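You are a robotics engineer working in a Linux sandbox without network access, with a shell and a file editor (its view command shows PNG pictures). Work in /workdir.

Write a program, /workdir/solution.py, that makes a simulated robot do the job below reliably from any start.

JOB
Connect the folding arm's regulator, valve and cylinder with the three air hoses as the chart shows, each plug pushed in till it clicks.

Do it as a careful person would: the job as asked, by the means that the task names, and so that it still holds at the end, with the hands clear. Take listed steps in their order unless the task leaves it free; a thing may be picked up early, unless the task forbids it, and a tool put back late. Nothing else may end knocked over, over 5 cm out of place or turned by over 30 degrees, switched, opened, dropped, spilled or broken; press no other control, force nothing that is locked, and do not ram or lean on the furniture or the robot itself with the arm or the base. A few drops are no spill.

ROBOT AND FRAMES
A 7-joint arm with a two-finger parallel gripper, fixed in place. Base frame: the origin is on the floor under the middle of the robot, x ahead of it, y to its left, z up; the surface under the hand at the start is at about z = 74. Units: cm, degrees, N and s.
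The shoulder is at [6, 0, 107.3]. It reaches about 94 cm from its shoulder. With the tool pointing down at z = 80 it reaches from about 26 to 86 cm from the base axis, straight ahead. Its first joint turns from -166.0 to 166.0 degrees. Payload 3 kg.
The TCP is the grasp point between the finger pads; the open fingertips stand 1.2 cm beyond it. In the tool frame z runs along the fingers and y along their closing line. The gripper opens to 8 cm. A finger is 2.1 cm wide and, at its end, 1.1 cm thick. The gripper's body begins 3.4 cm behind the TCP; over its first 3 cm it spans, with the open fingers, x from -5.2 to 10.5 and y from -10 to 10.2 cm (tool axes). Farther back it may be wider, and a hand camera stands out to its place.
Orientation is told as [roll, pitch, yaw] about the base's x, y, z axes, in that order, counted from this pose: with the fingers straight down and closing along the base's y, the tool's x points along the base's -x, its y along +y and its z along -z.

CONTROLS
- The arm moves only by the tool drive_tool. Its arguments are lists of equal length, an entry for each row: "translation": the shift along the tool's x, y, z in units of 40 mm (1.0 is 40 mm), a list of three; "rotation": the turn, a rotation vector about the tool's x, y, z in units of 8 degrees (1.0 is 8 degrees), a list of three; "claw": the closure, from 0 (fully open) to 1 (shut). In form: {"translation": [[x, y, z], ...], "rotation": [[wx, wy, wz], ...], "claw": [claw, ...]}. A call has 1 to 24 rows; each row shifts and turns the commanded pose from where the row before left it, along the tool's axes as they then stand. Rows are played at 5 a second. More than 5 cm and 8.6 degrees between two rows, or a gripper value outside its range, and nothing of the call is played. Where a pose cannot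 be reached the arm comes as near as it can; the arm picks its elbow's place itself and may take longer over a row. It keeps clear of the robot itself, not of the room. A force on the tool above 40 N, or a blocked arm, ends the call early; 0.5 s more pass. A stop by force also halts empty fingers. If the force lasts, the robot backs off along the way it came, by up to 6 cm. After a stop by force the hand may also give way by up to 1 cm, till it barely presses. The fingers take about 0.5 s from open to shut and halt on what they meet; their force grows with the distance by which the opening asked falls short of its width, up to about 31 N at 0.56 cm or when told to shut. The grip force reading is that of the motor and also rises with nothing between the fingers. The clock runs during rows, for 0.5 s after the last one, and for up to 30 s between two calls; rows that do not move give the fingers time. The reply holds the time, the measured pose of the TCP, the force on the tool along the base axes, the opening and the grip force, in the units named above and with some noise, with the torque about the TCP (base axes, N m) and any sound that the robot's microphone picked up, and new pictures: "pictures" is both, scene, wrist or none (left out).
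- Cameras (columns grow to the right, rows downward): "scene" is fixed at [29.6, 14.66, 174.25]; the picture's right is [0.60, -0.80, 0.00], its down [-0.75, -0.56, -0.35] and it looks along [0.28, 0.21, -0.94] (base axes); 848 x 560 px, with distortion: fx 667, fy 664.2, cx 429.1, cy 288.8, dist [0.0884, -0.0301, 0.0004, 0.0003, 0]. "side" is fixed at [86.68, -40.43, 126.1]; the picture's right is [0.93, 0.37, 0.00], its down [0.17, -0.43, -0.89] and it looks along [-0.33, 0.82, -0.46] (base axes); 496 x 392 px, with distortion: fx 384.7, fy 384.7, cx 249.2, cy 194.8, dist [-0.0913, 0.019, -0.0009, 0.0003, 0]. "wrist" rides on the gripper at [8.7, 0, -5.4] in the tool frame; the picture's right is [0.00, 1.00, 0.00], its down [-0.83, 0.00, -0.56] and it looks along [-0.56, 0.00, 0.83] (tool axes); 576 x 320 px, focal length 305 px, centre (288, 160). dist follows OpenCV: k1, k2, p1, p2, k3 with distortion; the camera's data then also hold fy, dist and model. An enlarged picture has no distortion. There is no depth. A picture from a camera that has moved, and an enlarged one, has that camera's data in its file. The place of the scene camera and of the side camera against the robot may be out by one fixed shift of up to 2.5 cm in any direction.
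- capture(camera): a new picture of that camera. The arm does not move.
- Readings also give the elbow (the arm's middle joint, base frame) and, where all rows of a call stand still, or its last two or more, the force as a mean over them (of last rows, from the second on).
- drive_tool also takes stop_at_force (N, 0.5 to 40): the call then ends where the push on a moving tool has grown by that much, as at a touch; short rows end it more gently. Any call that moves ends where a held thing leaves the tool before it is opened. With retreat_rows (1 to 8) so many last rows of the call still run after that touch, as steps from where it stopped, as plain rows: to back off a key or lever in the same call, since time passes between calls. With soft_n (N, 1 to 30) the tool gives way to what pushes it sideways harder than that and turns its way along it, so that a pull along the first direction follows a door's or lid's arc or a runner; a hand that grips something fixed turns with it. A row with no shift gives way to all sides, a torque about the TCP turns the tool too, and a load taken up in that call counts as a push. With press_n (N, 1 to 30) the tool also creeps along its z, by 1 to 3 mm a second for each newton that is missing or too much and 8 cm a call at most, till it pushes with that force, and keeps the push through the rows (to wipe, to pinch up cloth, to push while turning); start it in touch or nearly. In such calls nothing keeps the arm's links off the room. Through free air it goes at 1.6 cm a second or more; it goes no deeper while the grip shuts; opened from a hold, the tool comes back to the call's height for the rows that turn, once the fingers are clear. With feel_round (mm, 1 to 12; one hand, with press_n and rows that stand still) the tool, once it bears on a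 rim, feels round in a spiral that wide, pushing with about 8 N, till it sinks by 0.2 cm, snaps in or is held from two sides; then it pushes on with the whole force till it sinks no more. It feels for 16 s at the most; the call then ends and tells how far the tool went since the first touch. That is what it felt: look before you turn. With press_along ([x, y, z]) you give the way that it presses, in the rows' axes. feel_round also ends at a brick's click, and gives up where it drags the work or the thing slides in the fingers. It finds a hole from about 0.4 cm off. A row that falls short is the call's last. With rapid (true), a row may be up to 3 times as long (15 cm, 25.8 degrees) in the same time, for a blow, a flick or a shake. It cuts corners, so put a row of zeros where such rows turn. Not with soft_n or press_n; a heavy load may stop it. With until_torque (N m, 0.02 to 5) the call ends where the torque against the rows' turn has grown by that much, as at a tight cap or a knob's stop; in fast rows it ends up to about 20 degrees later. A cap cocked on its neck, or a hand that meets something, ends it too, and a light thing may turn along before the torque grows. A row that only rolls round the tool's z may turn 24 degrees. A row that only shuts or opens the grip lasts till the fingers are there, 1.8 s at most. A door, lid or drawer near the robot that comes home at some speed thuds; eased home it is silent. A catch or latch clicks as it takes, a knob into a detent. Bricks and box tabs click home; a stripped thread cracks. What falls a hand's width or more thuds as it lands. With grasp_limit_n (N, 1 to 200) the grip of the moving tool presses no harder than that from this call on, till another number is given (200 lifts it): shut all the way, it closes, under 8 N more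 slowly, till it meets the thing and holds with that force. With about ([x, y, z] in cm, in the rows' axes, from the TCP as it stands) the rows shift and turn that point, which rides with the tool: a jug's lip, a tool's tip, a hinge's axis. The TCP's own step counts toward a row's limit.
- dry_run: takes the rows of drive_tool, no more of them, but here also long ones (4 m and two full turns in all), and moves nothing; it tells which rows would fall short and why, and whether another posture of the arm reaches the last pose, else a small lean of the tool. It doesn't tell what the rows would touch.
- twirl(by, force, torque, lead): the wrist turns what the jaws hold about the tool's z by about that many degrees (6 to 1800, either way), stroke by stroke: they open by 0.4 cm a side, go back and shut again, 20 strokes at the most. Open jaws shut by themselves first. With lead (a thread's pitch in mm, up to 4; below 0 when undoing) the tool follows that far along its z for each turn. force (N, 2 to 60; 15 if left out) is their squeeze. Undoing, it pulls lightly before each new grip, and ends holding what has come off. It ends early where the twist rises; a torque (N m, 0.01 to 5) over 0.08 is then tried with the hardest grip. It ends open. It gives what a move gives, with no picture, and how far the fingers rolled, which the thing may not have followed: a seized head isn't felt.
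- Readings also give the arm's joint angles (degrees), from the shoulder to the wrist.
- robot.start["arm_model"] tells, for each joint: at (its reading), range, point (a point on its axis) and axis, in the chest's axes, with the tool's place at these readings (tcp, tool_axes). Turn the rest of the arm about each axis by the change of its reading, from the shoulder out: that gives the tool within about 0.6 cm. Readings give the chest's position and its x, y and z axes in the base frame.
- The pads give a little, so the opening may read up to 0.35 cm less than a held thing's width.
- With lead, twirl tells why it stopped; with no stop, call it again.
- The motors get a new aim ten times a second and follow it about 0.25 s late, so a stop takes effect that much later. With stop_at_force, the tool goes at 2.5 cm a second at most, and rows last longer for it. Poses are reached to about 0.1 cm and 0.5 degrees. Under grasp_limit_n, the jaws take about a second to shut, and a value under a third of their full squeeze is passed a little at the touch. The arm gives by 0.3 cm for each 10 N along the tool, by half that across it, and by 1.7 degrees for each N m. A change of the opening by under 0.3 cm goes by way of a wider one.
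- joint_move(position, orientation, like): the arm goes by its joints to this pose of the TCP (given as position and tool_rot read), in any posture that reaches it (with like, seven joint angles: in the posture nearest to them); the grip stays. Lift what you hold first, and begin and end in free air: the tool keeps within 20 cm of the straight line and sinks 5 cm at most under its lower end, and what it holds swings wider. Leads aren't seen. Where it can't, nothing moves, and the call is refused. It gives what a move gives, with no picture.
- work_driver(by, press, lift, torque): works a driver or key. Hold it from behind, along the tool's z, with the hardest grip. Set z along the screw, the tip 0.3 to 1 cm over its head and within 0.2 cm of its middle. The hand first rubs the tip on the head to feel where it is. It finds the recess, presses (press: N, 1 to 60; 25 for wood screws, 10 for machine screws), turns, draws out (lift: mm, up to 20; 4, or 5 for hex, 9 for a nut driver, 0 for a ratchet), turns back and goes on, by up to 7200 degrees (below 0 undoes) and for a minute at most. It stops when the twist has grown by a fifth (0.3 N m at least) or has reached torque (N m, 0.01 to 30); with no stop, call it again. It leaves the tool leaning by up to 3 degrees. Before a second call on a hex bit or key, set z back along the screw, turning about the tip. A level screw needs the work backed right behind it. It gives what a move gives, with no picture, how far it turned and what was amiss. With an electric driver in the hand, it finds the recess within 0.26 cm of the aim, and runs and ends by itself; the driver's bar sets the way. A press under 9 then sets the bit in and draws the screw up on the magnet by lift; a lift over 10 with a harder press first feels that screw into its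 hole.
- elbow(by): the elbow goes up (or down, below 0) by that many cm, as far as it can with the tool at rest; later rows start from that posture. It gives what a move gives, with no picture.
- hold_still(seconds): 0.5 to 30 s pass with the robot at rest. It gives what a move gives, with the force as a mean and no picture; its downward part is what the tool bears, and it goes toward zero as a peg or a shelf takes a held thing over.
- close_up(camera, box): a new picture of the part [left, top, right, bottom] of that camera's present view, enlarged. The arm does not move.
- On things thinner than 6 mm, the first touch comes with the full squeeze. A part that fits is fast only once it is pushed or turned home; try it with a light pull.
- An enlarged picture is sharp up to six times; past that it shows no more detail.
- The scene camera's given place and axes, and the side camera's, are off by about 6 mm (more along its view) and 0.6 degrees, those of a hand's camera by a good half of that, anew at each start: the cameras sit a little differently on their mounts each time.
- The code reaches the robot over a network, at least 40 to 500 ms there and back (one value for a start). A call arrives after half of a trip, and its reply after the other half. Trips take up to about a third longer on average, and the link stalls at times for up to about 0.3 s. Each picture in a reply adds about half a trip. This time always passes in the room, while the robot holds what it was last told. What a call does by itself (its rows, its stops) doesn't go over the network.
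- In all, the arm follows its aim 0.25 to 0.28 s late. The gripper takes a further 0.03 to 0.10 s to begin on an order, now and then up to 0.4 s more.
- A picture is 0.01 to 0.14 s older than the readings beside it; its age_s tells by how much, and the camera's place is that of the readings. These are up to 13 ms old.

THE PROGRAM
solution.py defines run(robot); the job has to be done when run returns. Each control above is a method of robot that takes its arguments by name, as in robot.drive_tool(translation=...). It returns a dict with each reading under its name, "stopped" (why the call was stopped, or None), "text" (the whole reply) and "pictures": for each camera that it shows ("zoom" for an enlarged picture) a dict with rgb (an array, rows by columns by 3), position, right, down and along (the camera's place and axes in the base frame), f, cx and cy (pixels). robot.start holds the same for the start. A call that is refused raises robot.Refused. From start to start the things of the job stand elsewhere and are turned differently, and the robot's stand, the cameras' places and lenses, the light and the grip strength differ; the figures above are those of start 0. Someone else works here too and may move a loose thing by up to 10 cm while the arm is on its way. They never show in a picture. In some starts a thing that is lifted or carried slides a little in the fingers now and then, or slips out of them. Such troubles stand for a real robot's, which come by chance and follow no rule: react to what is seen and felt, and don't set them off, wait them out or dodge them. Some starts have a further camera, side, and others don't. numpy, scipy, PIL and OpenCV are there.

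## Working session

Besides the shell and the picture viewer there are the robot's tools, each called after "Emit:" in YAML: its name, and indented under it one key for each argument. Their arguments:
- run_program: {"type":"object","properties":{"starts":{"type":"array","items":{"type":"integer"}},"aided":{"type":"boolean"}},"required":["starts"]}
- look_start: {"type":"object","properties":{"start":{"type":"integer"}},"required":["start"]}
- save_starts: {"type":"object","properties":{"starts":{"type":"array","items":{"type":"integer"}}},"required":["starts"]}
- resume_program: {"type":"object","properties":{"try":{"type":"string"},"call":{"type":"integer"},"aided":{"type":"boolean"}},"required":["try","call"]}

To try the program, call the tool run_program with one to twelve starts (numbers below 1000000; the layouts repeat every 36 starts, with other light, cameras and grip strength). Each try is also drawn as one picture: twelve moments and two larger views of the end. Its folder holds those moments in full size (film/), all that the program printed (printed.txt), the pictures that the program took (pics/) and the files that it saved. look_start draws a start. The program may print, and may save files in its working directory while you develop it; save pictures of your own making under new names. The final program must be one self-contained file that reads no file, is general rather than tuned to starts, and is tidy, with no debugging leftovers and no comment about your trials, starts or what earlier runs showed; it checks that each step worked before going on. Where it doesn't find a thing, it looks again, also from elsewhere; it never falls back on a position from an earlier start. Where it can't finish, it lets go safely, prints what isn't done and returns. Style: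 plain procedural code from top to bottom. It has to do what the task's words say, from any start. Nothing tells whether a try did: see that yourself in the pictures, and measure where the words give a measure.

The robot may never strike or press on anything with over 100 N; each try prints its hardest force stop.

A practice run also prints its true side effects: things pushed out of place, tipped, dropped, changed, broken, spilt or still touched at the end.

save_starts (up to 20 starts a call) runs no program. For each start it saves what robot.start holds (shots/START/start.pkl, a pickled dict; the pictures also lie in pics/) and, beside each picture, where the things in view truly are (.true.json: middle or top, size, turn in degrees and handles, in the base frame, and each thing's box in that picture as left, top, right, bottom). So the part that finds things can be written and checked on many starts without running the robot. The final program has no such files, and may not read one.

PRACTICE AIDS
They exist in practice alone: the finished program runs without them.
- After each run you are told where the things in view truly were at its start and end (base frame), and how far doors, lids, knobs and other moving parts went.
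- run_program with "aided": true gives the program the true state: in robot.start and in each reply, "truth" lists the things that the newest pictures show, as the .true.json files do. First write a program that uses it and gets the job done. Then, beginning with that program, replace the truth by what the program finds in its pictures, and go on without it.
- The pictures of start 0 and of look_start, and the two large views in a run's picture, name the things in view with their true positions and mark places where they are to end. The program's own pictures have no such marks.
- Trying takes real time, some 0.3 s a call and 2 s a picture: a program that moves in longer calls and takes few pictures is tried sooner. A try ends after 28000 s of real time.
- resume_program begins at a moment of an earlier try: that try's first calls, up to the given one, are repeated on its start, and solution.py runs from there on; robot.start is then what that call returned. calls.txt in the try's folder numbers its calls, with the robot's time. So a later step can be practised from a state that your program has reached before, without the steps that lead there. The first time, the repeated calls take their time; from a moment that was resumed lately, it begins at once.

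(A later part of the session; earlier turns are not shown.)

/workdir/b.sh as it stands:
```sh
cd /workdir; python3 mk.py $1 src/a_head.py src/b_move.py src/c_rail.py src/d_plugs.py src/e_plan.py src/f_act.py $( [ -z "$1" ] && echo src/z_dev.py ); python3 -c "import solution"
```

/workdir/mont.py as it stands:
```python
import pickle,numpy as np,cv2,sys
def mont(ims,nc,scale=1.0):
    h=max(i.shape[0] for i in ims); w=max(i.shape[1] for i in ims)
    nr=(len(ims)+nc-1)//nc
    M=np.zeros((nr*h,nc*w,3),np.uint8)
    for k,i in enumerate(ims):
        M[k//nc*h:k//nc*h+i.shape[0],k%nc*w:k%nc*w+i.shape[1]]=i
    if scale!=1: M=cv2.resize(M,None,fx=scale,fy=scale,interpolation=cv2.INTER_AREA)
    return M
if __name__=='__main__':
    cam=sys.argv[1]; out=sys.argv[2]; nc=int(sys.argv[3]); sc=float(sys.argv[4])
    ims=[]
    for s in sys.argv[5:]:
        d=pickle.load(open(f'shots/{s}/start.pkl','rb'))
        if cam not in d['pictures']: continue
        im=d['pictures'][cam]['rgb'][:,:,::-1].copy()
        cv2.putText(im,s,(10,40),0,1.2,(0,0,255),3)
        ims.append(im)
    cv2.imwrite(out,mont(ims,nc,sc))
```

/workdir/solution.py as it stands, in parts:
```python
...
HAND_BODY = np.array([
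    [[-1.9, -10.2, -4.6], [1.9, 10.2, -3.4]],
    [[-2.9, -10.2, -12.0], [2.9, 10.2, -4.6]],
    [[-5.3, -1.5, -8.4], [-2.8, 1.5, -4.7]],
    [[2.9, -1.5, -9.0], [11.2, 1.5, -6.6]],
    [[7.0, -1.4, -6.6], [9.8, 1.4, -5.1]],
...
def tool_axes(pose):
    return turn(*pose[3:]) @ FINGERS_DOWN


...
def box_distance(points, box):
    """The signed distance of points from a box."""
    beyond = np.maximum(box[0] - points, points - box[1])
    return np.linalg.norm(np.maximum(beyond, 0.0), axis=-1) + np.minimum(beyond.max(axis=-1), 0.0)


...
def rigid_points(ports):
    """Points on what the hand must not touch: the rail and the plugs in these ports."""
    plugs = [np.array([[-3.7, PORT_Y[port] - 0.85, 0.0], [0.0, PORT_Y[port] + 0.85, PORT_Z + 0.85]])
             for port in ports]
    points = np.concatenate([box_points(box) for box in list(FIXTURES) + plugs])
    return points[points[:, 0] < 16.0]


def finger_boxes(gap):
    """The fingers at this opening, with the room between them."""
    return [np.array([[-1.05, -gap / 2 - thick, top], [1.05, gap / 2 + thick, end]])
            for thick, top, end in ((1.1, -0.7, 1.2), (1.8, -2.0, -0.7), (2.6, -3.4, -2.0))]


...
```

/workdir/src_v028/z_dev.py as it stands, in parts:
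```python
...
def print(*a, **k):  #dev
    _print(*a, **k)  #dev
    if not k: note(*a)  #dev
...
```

```bash
cd /workdir; cat src/f_act.py
```

```text
# ---------------------------------------------------------------- handling plugs

def hover_over(bot, pose, gap):
    """Bring the open hand over a grip."""
    rise(bot)
    bot["claw"] = 1.0 - gap / FULL_GAP
    above = shifted(pose, 6.0 * UP)
    return (move(bot, aloft(bot, pose), shifted(pose, 12.0 * UP))
            and move(bot, above, rest=2, stop_at_force=5))


def take_hold(bot, pose, width):
    """Come down on a grip and shut the fingers. Tells whether they hold a thing of this width."""
    above = shifted(pose, 1.8 * UP)
    if not (move(bot, above, step=0.5, stop_at_force=6) and settle_on(bot, above, 0.12, stop_at_force=6)):
        return False
    move(bot, pose, step=0.25, stop_at_force=6)
    note("   down", (tool_pose(bot) - pose).round(2))  #dev
    if tool_pose(bot)[2] > pose[2] + 0.3:
        return False
    gap = set_gap(bot, 0.0)
    note("   gap", gap)  #dev
    return abs(gap - width) < 0.27


def let_go(bot, wider=1.0):
    """Open the fingers by this much and take them off the thing."""
    if bot["claw"] == 1.0:
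        set_gap(bot, bot["reply"]["finger_gap"] + wider)
    here = tool_pose(bot)
    if here[2] < CARRY_Z:
        way = -tool_axes(here)[:, 2] if here[2] > PORT_Z - 1.0 else UP
        move(bot, shifted(here, 4.0 * way), step=1.0, stop_at_force=10)


def set_down(bot, height):
    """Lower what the hand holds until it lies on the bench or on something, and let go of it."""
    here = tool_pose(bot)
    move(bot, np.r_[here[:2], height, here[3:]], step=0.4, stop_at_force=4)
    let_go(bot, 2.4)


def holds(bot, width):
    return abs(bot["reply"]["finger_gap"] - width) < 0.27


def carry_path(start, goal, rigid):
    """The poses by which the hand takes a plug up and round to a pose before a port."""
    lift = CARRY_Z - PORT_Z
    hand = finger_boxes(1.6) + list(HAND_BODY)
    for x in (-7.0, -10.0, -13.0, -16.0):
        lifted = np.r_[start[:2], max(goal[2] + lift, start[2]), start[3:]]
        path = [np.r_[min(start[0], x), lifted[1:]], np.r_[x, goal[1], lifted[2], goal[3:]]]
        steps = [path[0] + (path[1] - path[0]) * part for part in np.linspace(0.0, 1.0, 25)]
        if all(clearance(step, hand, rigid) > 1.0 for step in steps):
            break
    return [lifted] + path + [np.r_[-6.0, goal[1:]]]


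def push_home(bot, home):
    """Push the held plug into the port before it, feeling for the bore where it meets the rim.
    Tells whether it clicked."""
    bot["heard"] = ""
    move(bot, shifted(home, 0.8 * AHEAD), step=0.2, stop_at_force=18)
    note("   push", (tool_pose(bot) - home).round(2), bot["heard"].strip())  #dev
    for width in (6, 11):
        if "snap" in bot["heard"] or not holds(bot, PLUG_WIDTH):
            break
        short = min(tool_pose(bot)[0] - home[0], 0.0) - 0.3
        move(bot, shifted(home, short * AHEAD), step=0.3, stop_at_force=10)
        still = [[0.0, 0.0, 0.0]] * 4
        take_reply(bot, bot["robot"].drive_tool(
            translation=still, rotation=still, claw=[1.0] * 4, press_n=16, feel_round=width,
            press_along=(tool_axes(home).T @ AHEAD).tolist()))
        print("   feel", (tool_pose(bot) - home).round(2), bot["heard"].strip(), str(bot["reply"]["stopped"])[18:40])  #dev
    return "snap" in bot["heard"]


def connect(bot, scene, job):
    """Pick a plug up and push it into its port. Tells what went wrong, or None."""
    plug, port = job["plug"], job["port"]
    if not hover_over(bot, plug_grip(plug, job["tilt"]), job["gap"]):
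        return "the hand did not get over the plug"
    patches = patches_around(scene["views"] + [read_colours(hand_view(bot))], job["colour"], plug[:3])
    close = fit_plug(patches, plug)
    note("   hover", close.round(2), np.round(faults(close, patches), 2), true_plug(bot, job["colour"], close))  #dev
    if max(faults(close, patches[-1:]), default=0.0) > 0.22 or np.linalg.norm(close[:3] - plug[:3]) > 0.6:
        return "the plug no longer lies where it was seen"
    plug = level(close)
    grip = plug_grip(plug, job["tilt"])
    if not take_hold(bot, grip, PLUG_WIDTH):
        return "the fingers did not get hold of the plug"
    grip = tool_pose(bot)
    offset = in_frame_of(np.r_[plug[:3], grip[3], plug[4]], grip[:3]) * [1.0, 0.0, 1.0]
    home = np.r_[seat(port)[:3] + offset, 0.0, grip[4] - plug[4], 0.0]
    before = shifted(home, -1.9 * AHEAD)
    if lies_over_tip(scene["clouds"], job["colour"], plug):
        print("   tip covered")  #dev
        move(bot, shifted(grip, 0.2 * UP - 3.0 * turn(grip[3])[:, 0]), step=0.5, stop_at_force=5)
    path = carry_path(tool_pose(bot), home, scene["rigid"])
    if move(bot, *path, before, step=2.0, stop_at_force=7):
        settle_on(bot, before, stop_at_force=7)
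    peek(bot)  #dev
    if not holds(bot, PLUG_WIDTH):
        return "the plug slipped out of the fingers"
    arrived = np.linalg.norm(tool_pose(bot)[:3] - before[:3]) < 1.3
    if arrived and push_home(bot, home):
        return None
    here = tool_pose(bot)
    move(bot, np.r_[min(here[0], -10.0), here[1:]], step=1.0, stop_at_force=12)
    set_down(bot, grip[2])
    return "it did not click" if arrived else "its way was blocked"


def press_home(bot, plug, port, force):
    """Push on a plug that sits in its port but is not known to be home. Tells what went wrong, or None."""
    plug = np.r_[plug[0], seat(port)[1:]]
    grip = grip_pose(plug, PORT_TILTS[port][0], GRIP_BACK)
    if not (hover_over(bot, shifted(grip, -3.0 * AHEAD), 2.6)
            and move(bot, shifted(grip, 2.0 * UP), stop_at_force=5) and take_hold(bot, grip, PLUG_WIDTH)):
        return "the fingers did not get hold of the plug"
    bot["heard"] = ""
    move(bot, shifted(tool_pose(bot), 2.2 * AHEAD), step=0.1, stop_at_force=force)
    return None if "snap" in bot["heard"] or port in bot["clicked"] else "it did not click"


def drag_out(bot, scene, job, jobs, tried):
    """Draw a plug into the open. Tells what went wrong, or None."""
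    plan = plan_drag(bot, scene, job, jobs, tried)
    if plan is None:
        return "there is no room to take hold of its hose"
    grip, goal = plan["pose"], plan["goal"]
    tried.append(np.r_[grip[:2], goal[:2]])
    print("   drag", grip.round(1), goal.round(1), plan["gap"], round(plan["merit"], 2))  #dev
    if not (hover_over(bot, grip, plan["gap"]) and take_hold(bot, grip, plan["width"])):
        return "the fingers did not get hold of its hose"
    arrived = move(bot, shifted(grip, DRAG_LIFT * UP), shifted(goal, DRAG_LIFT * UP), step=0.5, stop_at_force=6)
    set_down(bot, grip[2])
    return None if arrived else "its hose did not come all the way"


# ---------------------------------------------------------------- the job

def find_rail(bot):
    """Find the rail and calibrate on it, looking again from elsewhere where that fails."""
    for variant in range(4):
        if spot_rail(bot, sweep=variant > 0) and measure_rail(bot, variant):
            return True
    return False


def ports_undone(bot, scene):
    """The ports that are not both seen with their plug home and known to have clicked."""
    for colour, ports in CHART.items():
        if scene["loose"][colour]:
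            bot["clicked"] -= set(ports) - set(scene["in_port"])
    return [port for port in PORT_Y if port not in bot["clicked"] or port not in scene["in_port"]
            or scene["in_port"][port][0] < -HEX_HALF - 0.35]


def connect_all(bot):
    """Work round by round until every port is done. Gives the ports that are not."""
    record = {port: {"rounds": 0, "misses": 0, "presses": 0, "drags": []} for port in PORT_Y}
    variant = idle = 0
    for rounds_left in range(ROUNDS, -1, -1):
        scene = survey(bot, variant)
        scene["rigid"] = rigid_points(scene["in_port"])
        undone = ports_undone(bot, scene) or ports_gaping(bot)
        if not undone or not rounds_left or idle > 5:
            return undone
        unsure = [port for port in undone if port in scene["in_port"] and record[port]["presses"] < 4]
        jobs = open_jobs(bot, scene) or (unseen_jobs(bot, scene) if idle >= 2 else [])
        note("round", DEV["n"], *[f"{j['port']}({j['plug'][0]:.0f},{j['plug'][1]:.0f},{j['plug'][3]:.0f}|{j['room']:.1f},{j.get('tilt')},{j.get('gap')}{'P' * j['pinned']})" for j in jobs])  #dev
        if not unsure and not jobs:
            print("No plug to work on is in sight; looking from elsewhere.")
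            variant, idle = variant + 1, idle + 1
            continue
        if unsure:
            port, drag = unsure[0], False
            trouble = press_home(bot, scene["in_port"][port], port, 18 + 4 * record[port]["presses"])
            record[port]["presses"] += 1
        else:
            job, drag = next_job(jobs, record)
            port = job["port"]
            if drag:
                trouble = drag_out(bot, scene, job, jobs, record[port]["drags"])
            else:
                trouble = connect(bot, scene, job)
        let_go(bot)
        outcome = "its plug is drawn into the open" if drag else "its plug is pushed home"
        print(f"{port}: {trouble or outcome}")
        idle = 0
        record[port]["rounds"] += 1
        record[port]["misses"] = 0 if drag or not trouble else record[port]["misses"] + 1
        if drag and trouble:
            variant += 1
        elif not drag and not trouble:
            bot["clicked"].add(port)


def new_state(robot):
    """The robot with its last reply, the grip asked of it, what it heard, the ports that have
    clicked, the working frame and the error of the hand camera's mount."""
    return {"robot": robot, "reply": robot.start, "claw": 0.0, "heard": "", "clicked": set(),
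            "origin": BENCH_HEIGHT * UP, "axes": np.eye(3), "mount": np.zeros(6)}


def run(robot):
    bot = new_state(robot)
    try:
        if not find_rail(bot):
            print("Not done: the rail was not found, and no hose is connected.")
            return
        undone = connect_all(bot)
    except robot.Refused as refusal:
        print("The robot refused a move:", refusal)
        undone = [port for port in PORT_Y if port not in bot["clicked"]]
        if bot["claw"] == 1.0:
            set_down(bot, 1.8)
        rise(bot)
    if undone:
        print("Not done: the ports " + ", ".join(undone) + " are not known to be connected.")
    else:
        print("All six plugs have clicked and sit in their ports.")
```

```bash
cd /workdir; cat t_dec.py; echo ------; cat vs.py; echo -----; cat src/z_dev.py; echo ----; cat jr.py; echo ----; cat ed.py
```

```text
from solution import *
import solution,sys,glob,time
from multiprocessing import Pool
solution.note=lambda *a:None
def one(f):
    d=pickle.load(open(f,'rb')); d['views']=[read_colours(v) for v in d['views']]
    d['rigid']=rigid_points(d['in_port'])
    jobs=open_jobs(d,d)
    if not jobs: return None
    record={p:{"rounds":0,"misses":0,"drags":[]} for p in PORT_Y}
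    job,drag=next_job(jobs,record)
    s=f[5:].replace('/scene',' ')[:-4]+' '+' '.join(f"{j['port']}({j['plug'][0]:.0f},{j['plug'][1]:.0f},{j['plug'][3]:.0f}|{j['room']:.1f}{'P'*j['pinned']})" for j in jobs)+' -> '+job['port']
    if drag:
        t=time.time(); p=plan_drag(d,d,job,jobs,[])
        s+=' DRAG '+(f"{p['pose'].round()[:5]} {p['goal'].round()[[0,1,3]]} {p['gap']} {p['merit']:.1f}" if p else 'none')+f' {time.time()-t:.0f}s'
    return s,drag
if __name__=='__main__':
    fs=[f for a in sys.argv[2:] for f in sorted(glob.glob(f'runs/{a}.pkl'))]
    for r in Pool(4).map(one,fs):
        if r and (r[1] or sys.argv[1]=='all'): print(r[0])
------
import pickle,sys,cv2,numpy as np
from mont import mont
from solution import turn, FIXTURES, PORT_Y
def cloud_img(d,W=576,H=320,k=6.0):
    im=np.full((H,W,3),30,np.uint8)
    P=lambda x,y:(int((42-y)*k),int((10-x)*k))
    for b in FIXTURES[:8]: cv2.rectangle(im,P(b[0,0],b[0,1]),P(b[1,0],b[1,1]),(90,90,90),1)
    pts=np.concatenate([np.c_[c,np.full(len(c),i)] for i,c in enumerate(d['clouds'].values())]); pts=pts[np.argsort(pts[:,2])]
    for x,y,z,w,i in pts:
        col=np.array([(255,120,0),(0,220,220),(0,0,255)][int(i)])*(1 if z<1.2 else .6)+(0 if z<1.2 else 100 if z>2.5 else 0)
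        cv2.rectangle(im,P(x,y),P(x-.2,y-.2),col.tolist(),-1)
    for c,pl in d['loose'].items():
        for p in pl:
            t=p[:3]+4*turn(p[3])[:,0]; cv2.line(im,P(*p[:2]),P(*t[:2]),(0,255,0),1)
    return im
if __name__=='__main__':
    run=sys.argv[1]; ks=[int(c) for c in sys.argv[2]]; ims=[]
    for n in sys.argv[3:]:
        d=pickle.load(open(f'runs/{run}/scene{int(n):02d}.pkl','rb'))
        ims+=[d['views'][k]['rgb'][::-1,::-1,::-1].copy() for k in ks]+[cloud_img(d)]
        cv2.putText(ims[-1],n,(5,20),0,.7,(255,0,255),2)
    cv2.imwrite('v/a.png',mont(ims,len(ks)+1 if len(ks)<3 else (4 if len(ks)>3 else 4),1 if len(ks)<3 else .8))
-----


import pickle, time  #dev
np.set_printoptions(suppress=True, linewidth=200)  #dev
DEV = {"n": 0}  #dev
def note(*a):  #dev
    with open("notes.txt", "a") as f: print(*a, file=f)  #dev
def keep(bot, scene):  #dev
    DEV["n"] += 1  #dev
    note("^ survey", DEV["n"], "t", bot["reply"]["time"], bot["reply"]["joint angles"])  #dev
    views = [{k: v for k, v in view.items() if k not in COLOURS} for view in scene["views"]]  #dev
    pickle.dump(dict(scene, views=views, origin=bot["origin"], axes=bot["axes"], truth=bot["reply"].get("truth")), open(f"scene{DEV['n']:02d}.pkl", "wb"))  #dev
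def peek(bot):  #dev
    view = hand_view(bot)  #dev
    pickle.dump(dict(view=view, pose=tool_pose(bot), gap=bot["reply"]["finger_gap"]), open(f"held{DEV['n']:02d}.pkl", "wb"))  #dev
def true_plug(bot, colour, plug):  #dev
    H = np.degrees(np.arctan2(bot["axes"][1, 0], bot["axes"][0, 0]))  #dev
    T = [np.r_[bot["axes"].T @ (np.array(t["centre"]) - bot["origin"]) - 0.2 * turn(t["yaw"] + 90 - H)[:, 0], wrapped(t["yaw"] + 90 - H), t["tilt"] - 90] for t in bot["reply"].get("truth") or [] if t["name"] == colour + " hose plug"]  #dev
    return min(T, key=lambda t: np.linalg.norm(t[:3] - plug[:3])).round(2) if T else ""  #dev
_print = print  #dev
def print(*a, **k):  #dev
    _print(*a, **k)  #dev
    if not k: note(*a)  #dev
_run = run  #dev
def run(robot):  #dev
    if robot.start["time"] < 1: return _run(robot)  #dev
    import re  #dev
    name = open("/workdir/resume.txt").read().split()[0]  #dev
    d = pickle.load(open(f"/workdir/runs/{name}/scene01.pkl", "rb"))  #dev
    line = [l for l in open(f"/workdir/runs/{name}/notes.txt") if l.startswith("ports")][-1]  #dev
    note(line.strip())  #dev
    mount = np.array(re.search(r"\[(.*)\]", line).group(1).split(), float)[4:]  #dev
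    bot = new_state(robot); bot.update(origin=d["origin"], axes=d["axes"], mount=mount, claw=1 - robot.start["finger_gap"] / 8)  #dev
    exec(open("/workdir/resume_do.py").read(), dict(globals(), bot=bot, robot=robot))  #dev
----
import sys,re,glob
import numpy as np
for d in sorted(glob.glob('runs/%s_start*'%sys.argv[1]), key=lambda s:int(s.split('start')[1])):
    rows=[]
    for l in open(d+'/notes.txt'):
        m=re.match(r'\s+mv \[(.*?)\] \[(.*?)\]',l)
        if m: rows.append([float(x) for x in m.group(1).split()]+[float(x) for x in m.group(2).split(',')])
    r=np.array(rows)
    low=r[r[:,2]<14]
    print(d, 'low: j3 %.0f..%.0f j5 %.0f..%.0f j6 min %.0f j7 %.0f..%.0f j4 %.0f..%.0f'%(low[:,8].min(),low[:,8].max(),low[:,10].min(),low[:,10].max(),low[:,11].min(),low[:,12].min(),low[:,12].max(),low[:,9].min(),low[:,9].max()), '| all: j3 %.0f..%.0f j5 %.0f..%.0f j7 %.0f..%.0f'%(r[:,8].min(),r[:,8].max(),r[:,10].min(),r[:,10].max(),r[:,12].min(),r[:,12].max()))
----
def sub(p, a, b, new):
    s=open(p).read(); i=s.index(a); j=s.index(b, i) if b else len(s)
    open(p,'w').write(s[:i]+new+s[j:])
def rep(p, a, b):
    s=open(p).read(); assert s.count(a)==1, (a, s.count(a)); open(p,'w').write(s.replace(a,b))
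h,m,c,d,e,f=['src/'+n+'.py' for n in 'a_head b_move c_rail d_plugs e_plan f_act'.split()]
```

```bash
cd /workdir; for d in runs/02[5-9]_* runs/03*; do n=$(grep -cE '^(OUT|P|B|A|DOWN|UP): ' $d/printed.txt); echo -n "$(basename $d):$n  "; done; echo; for s in 33 69 105; do echo "== $s"; cat runs/031_start$s/printed.txt | cut -c1-170; done
```

```text
025_start23:0  026_start23:2  027_start36:6  027_start37:9  027_start38:6  027_start40:6  027_start41:6  027_start42:6  027_start43:7  027_start44:7  027_start45:6  027_start46:7  027_start47:6  027_start48:7  028_start49:8  028_start50:9  028_start51:6  028_start52:7  028_start53:7  028_start54:7  028_start55:6  028_start56:8  028_start57:6  028_start58:6  028_start59:6  028_start60:8  029_start39:8  029_start61:7  030_start26:8  030_start27:6  030_start28:7  030_start29:6  030_start30:6  030_start31:8  030_start32:6  030_start33:15  030_start34:8  030_start35:7  031_start105:8  031_start30:7  031_start33:17  031_start69:16  
== 33
B: the fingers did not get hold of the plug
B: its plug is pushed home
   drag [-7.1  3.8  3.5 23.9  5.   0. ] [-12.5   6.3   3.5  23.9   5.    0. ] 1.6 0.8
P: its plug is drawn into the open
   drag [-11.7   6.4   2.3  32.8   5.    0. ] [-20.8   8.6   2.3  -3.2   5.    0. ] 1.6 0.53
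P: its plug is drawn into the open
   feel [ 0.15 -0.14 -0.01 -1.41 -2.8   4.  ] snap it sank and bears agai
P: its plug is pushed home
OUT: its plug is pushed home
DOWN: its plug is pushed home
A: its plug is pushed home
No plug to work on is in sight; looking from elsewhere.
No plug to work on is in sight; looking from elsewhere.
   drag [-25.9   0.9   2.8  14.7 -15.    0. ] [-14.3 -17.7   2.8 -45.3 -15.    0. ] 1.6 0.03
UP: its plug is drawn into the open
No plug to work on is in sight; looking from elsewhere.
No plug to work on is in sight; looking from elsewhere.
   drag [-22.6  -3.5   5.1  28.5   5.    0. ] [-13.8 -22.3   5.1 -31.5   5.    0. ] 1.6 0.13
UP: its hose did not come all the way
No plug to work on is in sight; looking from elsewhere.
No plug to work on is in sight; looking from elsewhere.
   drag [-28.7  -6.    2.    3.4 -15.    0. ] [-14.9 -24.4   2.  -56.6 -15.    0. ] 1.6 -0.11
UP: its hose did not come all the way
   drag [-27.7 -24.6   1.5  19.1   5.    0. ] [-17.  -22.1   1.5 -40.9   5.    0. ] 2.4 0.79
UP: its plug is drawn into the open
   drag [-20.7 -21.9   1.5  11.3   5.    0. ] [-10.7 -27.9   1.5 -48.7   5.    0. ] 1.6 0.47
UP: its plug is drawn into the open
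   drag [-13.6 -27.7   1.5   6.2   5.    0. ] [-17.  -22.7   1.5 -53.8   5.    0. ] 2.4 0.74
UP: its plug is drawn into the open
UP: its plug is pushed home
   stop: 11: the force on the tool changed b [ -5.2 -27.2  10.9 -47.8  19.8   0.6] goal [  -8.   -28.    11.  -140.    19.6    0.7]
OUT 0.02 P 0.01 B 0.15 A 0.0 DOWN 0.0 UP 0.08
B: its plug is pushed home
OUT 0.02 P 0.02 B 0.0 A 0.0 DOWN 0.0 UP 0.07
UP: its plug is pushed home
OUT 0.02 P 0.01 B 0.0 A 0.0 DOWN 0.0 UP 0.0
All six plugs have clicked and sit in their ports.
== 69
   stop: 2: the held thing left the tool; th [ -5.2   3.5   4.8 -43.7  22.1   0. ] goal [-3.8  0.   6.3  0.  22.4  0. ]
B: the plug slipped out of the fingers
   stop: 2: the held thing left the tool; th [ -5.    3.6   4.6 -42.   22.2   0.1] goal [-3.8  0.   6.2  0.  22.3  0. ]
B: the plug slipped out of the fingers
   drag [ -4.6   3.    1.7 -41.3  25.    0. ] [-17.    0.5   1.7   0.   25.    0. ] 2.4 0.67
B: the fingers did not get hold of its hose
B: the fingers did not get hold of the plug
B: the fingers did not get hold of the plug
   drag [ -4.6   3.    1.7 -41.2  25.    0. ] [-9.  -2.   1.7  0.  25.   0. ] 2.4 0.69
B: the fingers did not get hold of its hose
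A: its plug is pushed home
UP: its plug is pushed home
   drag [-9.5 -1.1  1.7 43.9 25.   0. ] [-14.    7.3   1.7   1.4  25.    0. ] 1.6 0.65
P: its hose did not come all the way
   drag [-11.8   4.1   2.5   9.6  25.    0. ] [-21.9   9.1   2.5   9.6  25.    0. ] 1.6 0.26
P: its plug is drawn into the open
P: its plug is pushed home
OUT: its plug is pushed home
DOWN: its plug is pushed home
   drag [-13.7  -0.7   2.1   8.2  25.    0. ] [-15.1 -13.2   2.1   8.2  25.    0. ] 1.6 -2.93
B: its plug is drawn into the open
   drag [-22.1  -6.2   1.6  46.6 -15.    0. ] [-18.   -7.3   1.6  -3.9 -15.    0. ] 1.6 0.05
B: its plug is drawn into the open
   feel [-0.2   0.06 -0.09  0.21 -0.4  -0.5 ]  
   feel [ 0.11  0.06 -0.11 -0.29  0.7  -0.2 ] snap it sank and bears agai
B: its plug is pushed home
OUT 0.03 P 0.01 B 0.0 A 0.02 DOWN 0.01 UP 0.01
All six plugs have clicked and sit in their ports.
== 105
B: its plug is pushed home
A: its plug is pushed home
   drag [-7.2  3.9  3.5 24.8  5.   0. ] [-12.5   6.4   3.5  24.8   5.    0. ] 1.6 0.8
P: its plug is drawn into the open
   drag [-11.7   6.7   2.3  36.4   5.    0. ] [-20.8   8.9   2.3   0.5   5.    0. ] 1.6 0.52
P: its plug is drawn into the open
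P: its plug is pushed home
UP: its plug is pushed home
OUT: its plug is pushed home
DOWN: its plug is pushed home
OUT -0.0 P 0.0 B 0.0 A 0.0 DOWN 0.0 UP 0.02
All six plugs have clicked and sit in their ports.
```

```bash
cd /workdir; cp -r src src_v030; sh b.sh; ls runs/031_start69/pics | head -8; python3 vs.py 031_start69 23 1 2 4; grep -vE '^\s+(mv|cand|port)' runs/031_start69/notes.txt | head -60 | cut -c1-200
```

```text
000_scene.json
000_scene.png
000_side.json
000_side.png
000_wrist.json
000_wrist.png
001_scene.json
001_scene.png
rough rail 0.53 [54.4 51.2  0. ] 45.0
plate 0.46 [-3.4 -1.   0. ] 0.0
ports [ 0.711 -0.26   0.018 -0.013 -0.345  0.355 -0.322  0.026 -0.008 -0.044] 31 0.177
ports [ 0.71  -0.258  0.015 -0.015 -0.347  0.352 -0.32   0.028 -0.002 -0.042] 32 0.169
ports [ 0.71  -0.258  0.015 -0.015 -0.347  0.353 -0.32   0.028 -0.002 -0.042] 32 0.169
^ survey 1 t 52.2 [50.1, 23.4, -3.7, 86.0, 1.4, 70.8, -88.6]
round 1 OUT(-16,28,30|0.6,30,3.2) P(-6,12,34|0.6,30,3.2) B(-5,3,-44|0.6,22,3.2) UP(-16,-13,-44|0.6,20,3.2) A(-15,-22,4|0.6,22,3.2) DOWN(-13,-42,4|0.6,20,3.2)
   hover [ -4.85   3.32   0.71 -43.77  -0.93] [0.07 0.07 0.07 0.09 0.07] [ -4.76   3.33   0.68 -43.99   0.  ]
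   stop: 8: the force on the tool changed by [ -5.3   3.7   1.9 -43.6  22.4   0.3] goal [ -5.3   3.7   1.7 -43.8  22.    0. ]
   down [-0.04 -0.03  0.16  0.19  0.4   0.3 ]
   gap 1.55
   stop: 2: the held thing left the tool; th [ -5.2   3.5   4.8 -43.7  22.1   0. ] goal [-3.8  0.   6.3  0.  22.4  0. ]
B: the plug slipped out of the fingers
^ survey 2 t 110.0 [50.9, 23.4, -4.7, 86.1, 1.8, 70.5, -88.9]
round 2 OUT(-16,27,29|0.6,30,3.2) P(-6,12,35|0.6,30,3.2) B(-5,3,-41|0.6,22,3.2) UP(-16,-13,-43|0.6,20,3.2) A(-15,-22,4|0.6,22,3.2) DOWN(-13,-42,4|0.6,20,3.2)
   hover [ -4.71   3.16   0.71 -41.5   -0.74] [0.07 0.07 0.08 0.09 0.07] [ -4.62   3.19   0.68 -41.99   0.  ]
   down [0.01 0.03 0.12 0.02 0.2  0.1 ]
   gap 1.56
   stop: 2: the held thing left the tool; th [ -5.    3.6   4.6 -42.   22.2   0.1] goal [-3.8  0.   6.2  0.  22.3  0. ]
B: the plug slipped out of the fingers
^ survey 3 t 165.9 [51.1, 23.2, -5.0, 87.1, 2.4, 70.1, -89.3]
round 3 OUT(-16,28,30|0.6,30,3.2) P(-6,11,33|0.6,22,3.2) B(-5,3,-41|0.6,22,3.2) UP(-16,-13,-43|0.6,20,3.2) A(-15,-22,5|0.6,22,3.2) DOWN(-13,-42,4|0.6,20,3.2)
   drag [ -4.6   3.    1.7 -41.3  25.    0. ] [-17.    0.5   1.7   0.   25.    0. ] 2.4 0.67
   stop: 3: the force on the tool changed by [ -4.6   3.1   3.2 -41.4  25.3   0.3] goal [ -4.6   3.    1.7 -41.3  25.    0. ]
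   down [ 0.01  0.12  1.46 -0.1   0.3   0.3 ]
B: the fingers did not get hold of its hose
^ survey 4 t 218.3 [52.3, 22.8, -6.9, 76.6, 2.7, 80.8, -89.4]
round 4 OUT(-16,28,31|0.6,30,3.2P) P(-6,11,33|0.6,22,3.2P) B(-5,3,-41|0.6,22,3.2) UP(-16,-13,-44|0.6,20,3.2) DOWN(-15,-22,5|0.6,20,3.2)
   hover [ -4.54   3.02   0.68 -41.01  -0.  ] [0.08 0.08 0.09 0.1  0.1  0.09 0.08] [ -4.48   3.04   0.68 -40.99   0.  ]
   stop: 7: the force on the tool changed by [ -4.9   3.4   2.6 -40.7  22.3   0.1] goal [ -5.    3.4   1.7 -41.   22.    0. ]
   down [ 0.02 -0.02  0.88  0.32  0.3   0.1 ]
B: the fingers did not get hold of the plug
^ survey 5 t 270.7 [50.3, 22.7, -3.8, 76.8, 1.4, 80.5, -88.5]
round 5 OUT(-16,28,31|0.6,30,3.2P) P(-5,11,34|0.5,22,3.2P) B(-5,3,-41|0.6,22,3.2) UP(-16,-13,-43|0.6,20,3.2) DOWN(-15,-22,5|0.6,20,3.2)
   hover [ -4.53   3.02   0.69 -40.81   0.  ] [0.07 0.09 0.08 0.08 0.1  0.08 0.07] [ -4.48   3.04   0.68 -40.99   0.  ]
   stop: 8: the force on the tool changed by [ -5.    3.5   2.3 -40.6  22.1  -0.1] goal [ -4.9   3.4   1.7 -40.8  22.    0. ]
   down [-0.1   0.07  0.57  0.23  0.1  -0.1 ]
B: the fingers did not get hold of the plug
^ survey 6 t 323.1 [49.1, 21.9, -2.4, 78.2, 1.1, 79.8, -88.2]
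round 6 OUT(-16,28,31|0.6,30,3.2) P(-6,11,33|0.5,22,3.2) B(-5,3,-41|0.6,22,3.2) UP(-16,-13,-43|0.6,20,3.2) DOWN(-15,-22,5|0.6,20,3.2)
   drag [ -4.6   3.    1.7 -41.2  25.    0. ] [-9.  -2.   1.7  0.  25.   0. ] 2.4 0.69
   stop: 4: the force on the tool changed by [ -4.6   3.1   3.2 -41.2  25.2   0.1] goal [ -4.6   3.    1.7 -41.2  25.    0. ]
   down [-0.05  0.06  1.42  0.04  0.2   0.1 ]
B: the fingers did not get hold of its hose
^ survey 7 t 373.1 [43.3, 23.8, 0.7, 89.6, -0.1, 66.4, -91.0]
round 7 OUT(-16,28,30|0.6,30,3.2) P(-6,11,34|0.6,22,3.2) B(-5,3,-41|0.6,22,3.2) UP(-16,-13,-43|0.6,20,3.2) A(-15,-22,4|0.6,22,3.2) DOWN(-13,-42,5|0.6,20,3.2)
   hover [-14.71 -22.18   0.69   4.64  -0.  ] [0.12 0.06 0.07 0.04 0.07] [-14.71 -22.14   0.68   5.01   0.  ]
   down [ 0.03  0.16 -0.   -0.12  0.2   0.1 ]
   gap 1.56
   stop: 14: the force on the tool changed b [-1.8 -4.5  6.1  0.1 21.7 -0.1] goal [-1.  -4.5  6.1  0.  22.2  0. ]
   push [ 0.04  0.04 -0.06  0.11 -0.5  -0.1 ] snap
A: its plug is pushed home
   unwound [71.5, 22.7, -32.6, 107.1, 16.1, 49.7, -13.5] [46.9, -3.3, -5.6, 115.1, -0.4, 68.3, -3.6] None
^ survey 8 t 449.8 [33.5, 24.2, 12.7, 89.6, -5.8, 66.9, -87.5]
round 8 OUT(-16,28,29|0.6,30,3.2) P(-6,11,33|0.6,22,3.2) B(-5,3,-41|0.6,22,3.2) UP(-16,-13,-43|0.6,20,3.2) DOWN(-13,-35,-50|0.6,20,3.2)
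   hover [-16.29 -13.1    0.69 -42.51   0.  ] [0.08 0.08 0.1  0.09 0.09] [-16.14 -13.15   0.68 -42.99   0.  ]
   down [-0.07 -0.11 -0.    0.23  0.2   0.  ]
   gap 1.58
   stop: 14: the force on the tool changed b [ -1.9 -29.    6.1   0.2  19.9   0. ] goal [ -1.1 -29.    6.1   0.   20.2   0. ]
   push [-0.03  0.04  0.02  0.21 -0.3   0.  ] snap
```

View /workdir/v/a.png

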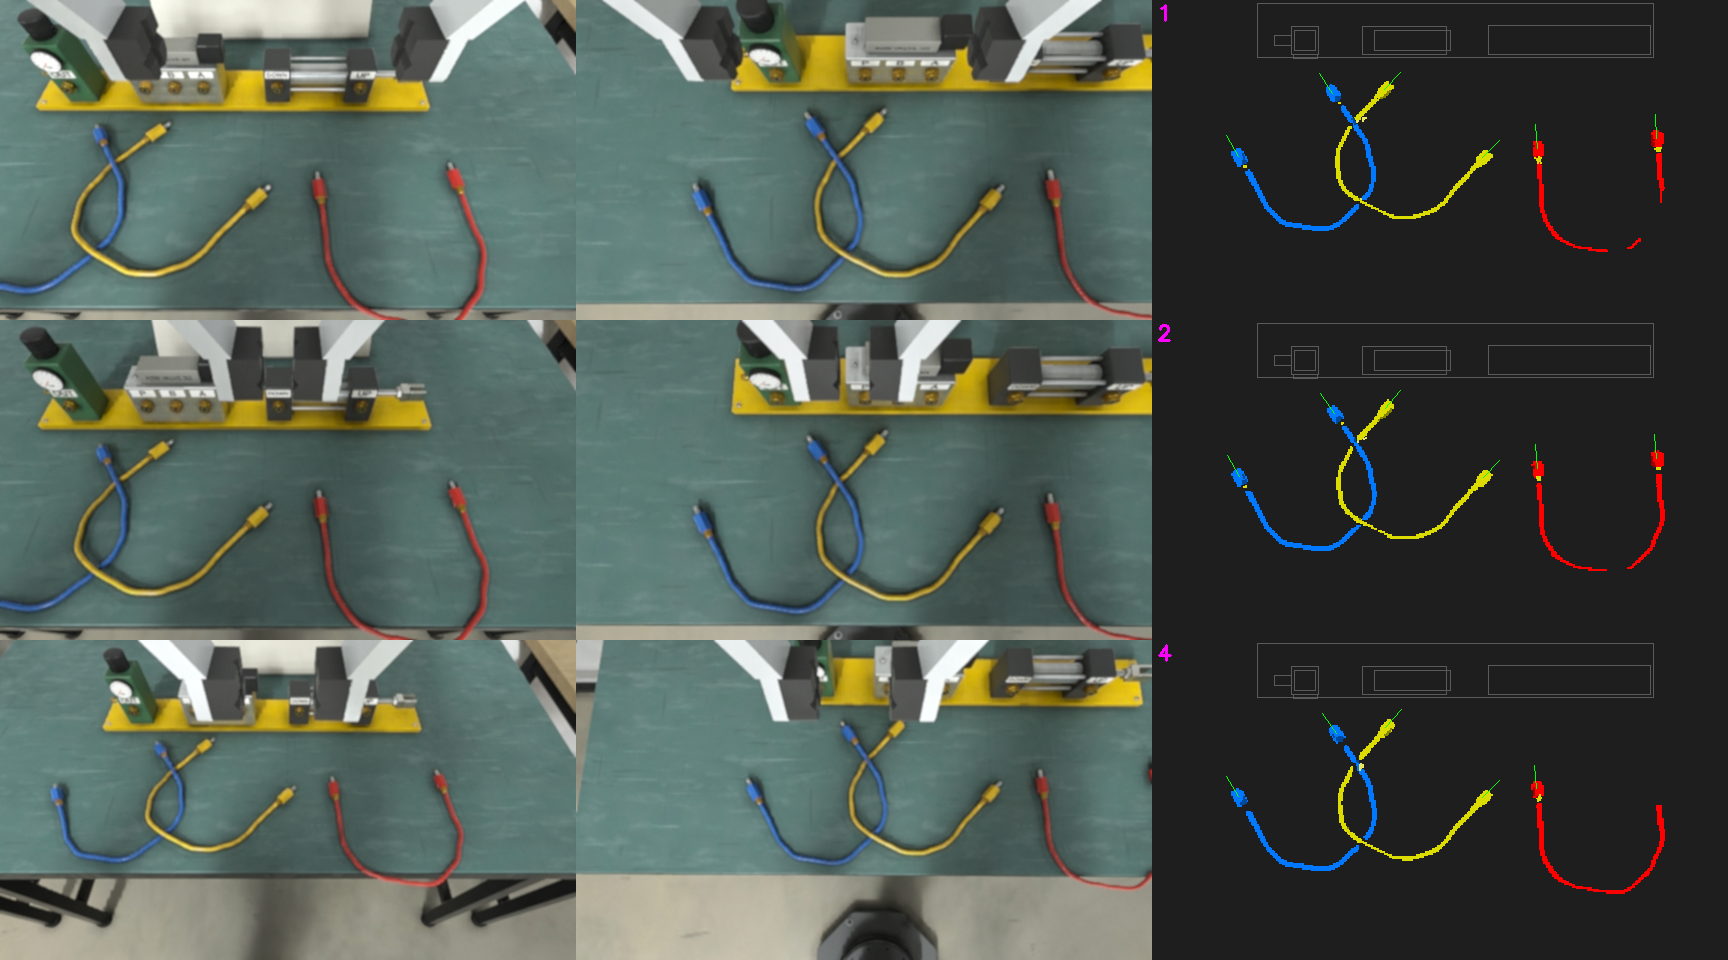

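```bash
cd /workdir; grep -B1 -E 'stop: [0-9]+: the (force|held)' runs/031_start69/notes.txt | head -24 | cut -c1-200; grep -B1 -E 'stop: [0-9]+: the (force|held)' runs/031_start33/notes.txt | head -6 | cut -c1-200
cat > /tmp/cl.py <<'E'
import sys; sys.path.insert(0,'/workdir')
from solution import *
rigid=rigid_points([])
for pose in ([-5.3,3.7,1.9,-43.6,22.4,0.3],[-4.6,3.1,3.2,-41.4,25.3,0.3],[-4.9,3.4,2.6,-40.7,22.3,0.1],[-5,3.5,2.3,-40.6,22.1,-0.1]):
    pose=np.array(pose); local=(rigid-pose[:3])@tool_axes(pose)
    for i,b in enumerate(list(HAND_BODY)+finger_boxes(3.2)):
        dd=box_distance(local,b); k=dd.argmin()
        if dd[k]<1.6: print(pose[:3],i,dd[k].round(2),rigid[k].round(1),local[k].round(1))
E
python3 /tmp/cl.py; grep -n "torque" runs/031_start69/calls.txt | head -3; head -c 1500 runs/031_start69/calls.txt
```

```text
   mv [ -5.3   3.7   1.9 -43.6  22.4   0.3] [75.7, 44.2, -25.1, 116.9, -8.5, 9.2, 65.8] [-0.1, 0.5, 0.1] 3.18 
   stop: 8: the force on the tool changed by [ -5.3   3.7   1.9 -43.6  22.4   0.3] goal [ -5.3   3.7   1.7 -43.8  22.    0. ]
--
   mv [ -5.2   3.5   4.8 -43.7  22.1   0. ] [76.3, 40.1, -26.0, 118.1, -8.9, 12.3, 64.9] [-0.6, -0.6, 0.4] 0.0 
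   stop: 2: the held thing left the tool; th [ -5.2   3.5   4.8 -43.7  22.1   0. ] goal [-3.8  0.   6.3  0.  22.4  0. ]
--
   mv [ -5.    3.6   4.6 -42.   22.2   0.1] [76.9, 40.7, -26.4, 118.1, -6.1, 11.1, 61.1] [0.0, 0.0, -0.1] 0.0 
   stop: 2: the held thing left the tool; th [ -5.    3.6   4.6 -42.   22.2   0.1] goal [-3.8  0.   6.2  0.  22.3  0. ]
--
   mv [ -4.6   3.1   3.2 -41.4  25.3   0.3] [79.5, 44.5, -29.2, 117.6, -6.1, 7.1, 62.7] [0.1, -0.2, -0.1] 2.43 
   stop: 3: the force on the tool changed by [ -4.6   3.1   3.2 -41.4  25.3   0.3] goal [ -4.6   3.    1.7 -41.3  25.    0. ]
--
   mv [ -4.9   3.4   2.6 -40.7  22.3   0.1] [75.3, 43.4, -25.0, 117.1, -6.7, 8.8, 60.8] [-0.8, 0.8, 0.9] 3.2 
   stop: 7: the force on the tool changed by [ -4.9   3.4   2.6 -40.7  22.3   0.1] goal [ -5.    3.4   1.7 -41.   22.    0. ]
--
   mv [ -5.    3.5   2.3 -40.6  22.1  -0.1] [73.9, 43.4, -23.9, 116.9, -9.8, 9.1, 63.1] [-0.8, -0.4, 0.8] 3.2 
   stop: 8: the force on the tool changed by [ -5.    3.5   2.3 -40.6  22.1  -0.1] goal [ -4.9   3.4   1.7 -40.8  22.    0. ]
--
   mv [ -4.6   3.1   3.2 -41.2  25.2   0.1] [76.8, 43.6, -27.4, 117.3, -14.2, 7.6, 68.8] [0.4, -0.3, 0.3] 2.38 
   stop: 4: the force on the tool changed by [ -4.6   3.1   3.2 -41.2  25.2   0.1] goal [ -4.6   3.    1.7 -41.2  25.    0. ]
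--
   mv [-1.8 -4.5  6.1  0.1 21.7 -0.1] [56.2, 39.6, -10.8, 113.0, 40.6, 8.1, -35.2] [0.5, 0.4, 1.1] 1.56 snap
   stop: 14: the force on the tool changed b [-1.8 -4.5  6.1  0.1 21.7 -0.1] goal [-1.  -4.5  6.1  0.  22.2  0. ]
--
   mv [ -5.1   3.6   2.2 -43.2  22.2   0.2] [72.9, 43.0, -23.0, 116.5, -15.1, 10.2, 70.1] [-2.1, -2.0, 2.0] 3.24 
   stop: 8: the force on the tool changed by [ -5.1   3.6   2.2 -43.2  22.2   0.2] goal [ -5.2   3.6   1.7 -43.7  22.    0. ]
--
   mv [ -5.3   3.7   1.9 -43.6  22.2  -0. ] [73.1, 43.3, -23.1, 116.4, -15.2, 10.3, 70.8] [0.3, -1.2, 0.7] 3.24 
   stop: 8: the force on the tool changed by [ -5.3   3.7   1.9 -43.6  22.2  -0. ] goal [ -5.2   3.6   1.7 -43.8  22.    0. ]
--
[-5.3  3.7  1.9] 1 1.4 [1. 7. 7.] [-4.1  6.8 -3.8]
[-4.6  3.1  3.2] 0 1.38 [1. 7. 7.] [-3.1  6.6 -2.7]
[-4.6  3.1  3.2] 1 1.01 [1.  7.  8.4] [-3.7  6.6 -4. ]
[-4.9  3.4  2.6] 1 1.22 [1.  7.  7.7] [-3.9  6.6 -3.9]
[-5.   3.5  2.3] 1 1.32 [1.  7.  7.7] [-4.1  6.6 -4.2]
1 0.1 s capture
2 4.5 s drive_tool
3 4.6 s capture
4 8.3 s drive_tool
5 8.5 s capture
6 10.6 s drive_tool
7 10.7 s capture
8 13.0 s drive_tool
9 13.1 s capture
10 15.2 s drive_tool
11 15.3 s capture
12 17.4 s drive_tool
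13 17.6 s capture
14 19.5 s drive_tool
15 19.6 s capture
16 22.1 s drive_tool
17 22.2 s capture
18 24.4 s drive_tool
19 24.5 s capture
20 29.8 s drive_tool
21 33.6 s drive_tool
22 33.7 s capture
23 38.0 s drive_tool
24 38.1 s capture
25 41.0 s drive_tool
26 41.1 s capture
27 44.2 s drive_tool
28 44.4 s capture
29 47.6 s drive_tool
30 47.7 s capture
31 52.2 s drive_tool
32 52.3 s capture
33 64.5 s drive_tool
34 68.5 s drive_tool
35 68.7 s capture
36 72.0 s drive_tool
37 74.4 s drive_tool
38 75.8 s drive_tool
39 78.0 s drive_tool
40 78.2 s capture
41 79.7 s drive_tool
42 81.9 s drive_tool
43 88.8 s drive_tool
44 91.4 s drive_tool
45 91.5 s capture
46 95.8 s drive_tool
47 95.9 s capture
48 98.8 s drive_tool
49 98.9 s capture
50 102.0 s drive_tool
51 102.2 s capture
52 105.4 s drive_tool
53 105.5 s capture
54 110.0 s drive_tool
55 110.2 s capture
56 121.2 s drive_tool
57 124.6 s drive_tool
58 124.8 s capture
59 128.2 s drive_tool
60 130.5 s drive_tool
61 131.9 s drive_tool
62 134.2 s drive_tool
63 134.3 s capture
64 135.6 s drive_tool
65 137.8 s drive_tool
66 144.8 s drive_tool
67 147.4 s drive_tool
68 147.5 s capture
69 151.9 s drive_tool
70 152.0 s capture
71 154.8 s drive_tool
72 155.0 s capture
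73 158.1 s drive_tool
74 158.2 s capture
75 161.3 s drive_tool
76 
```

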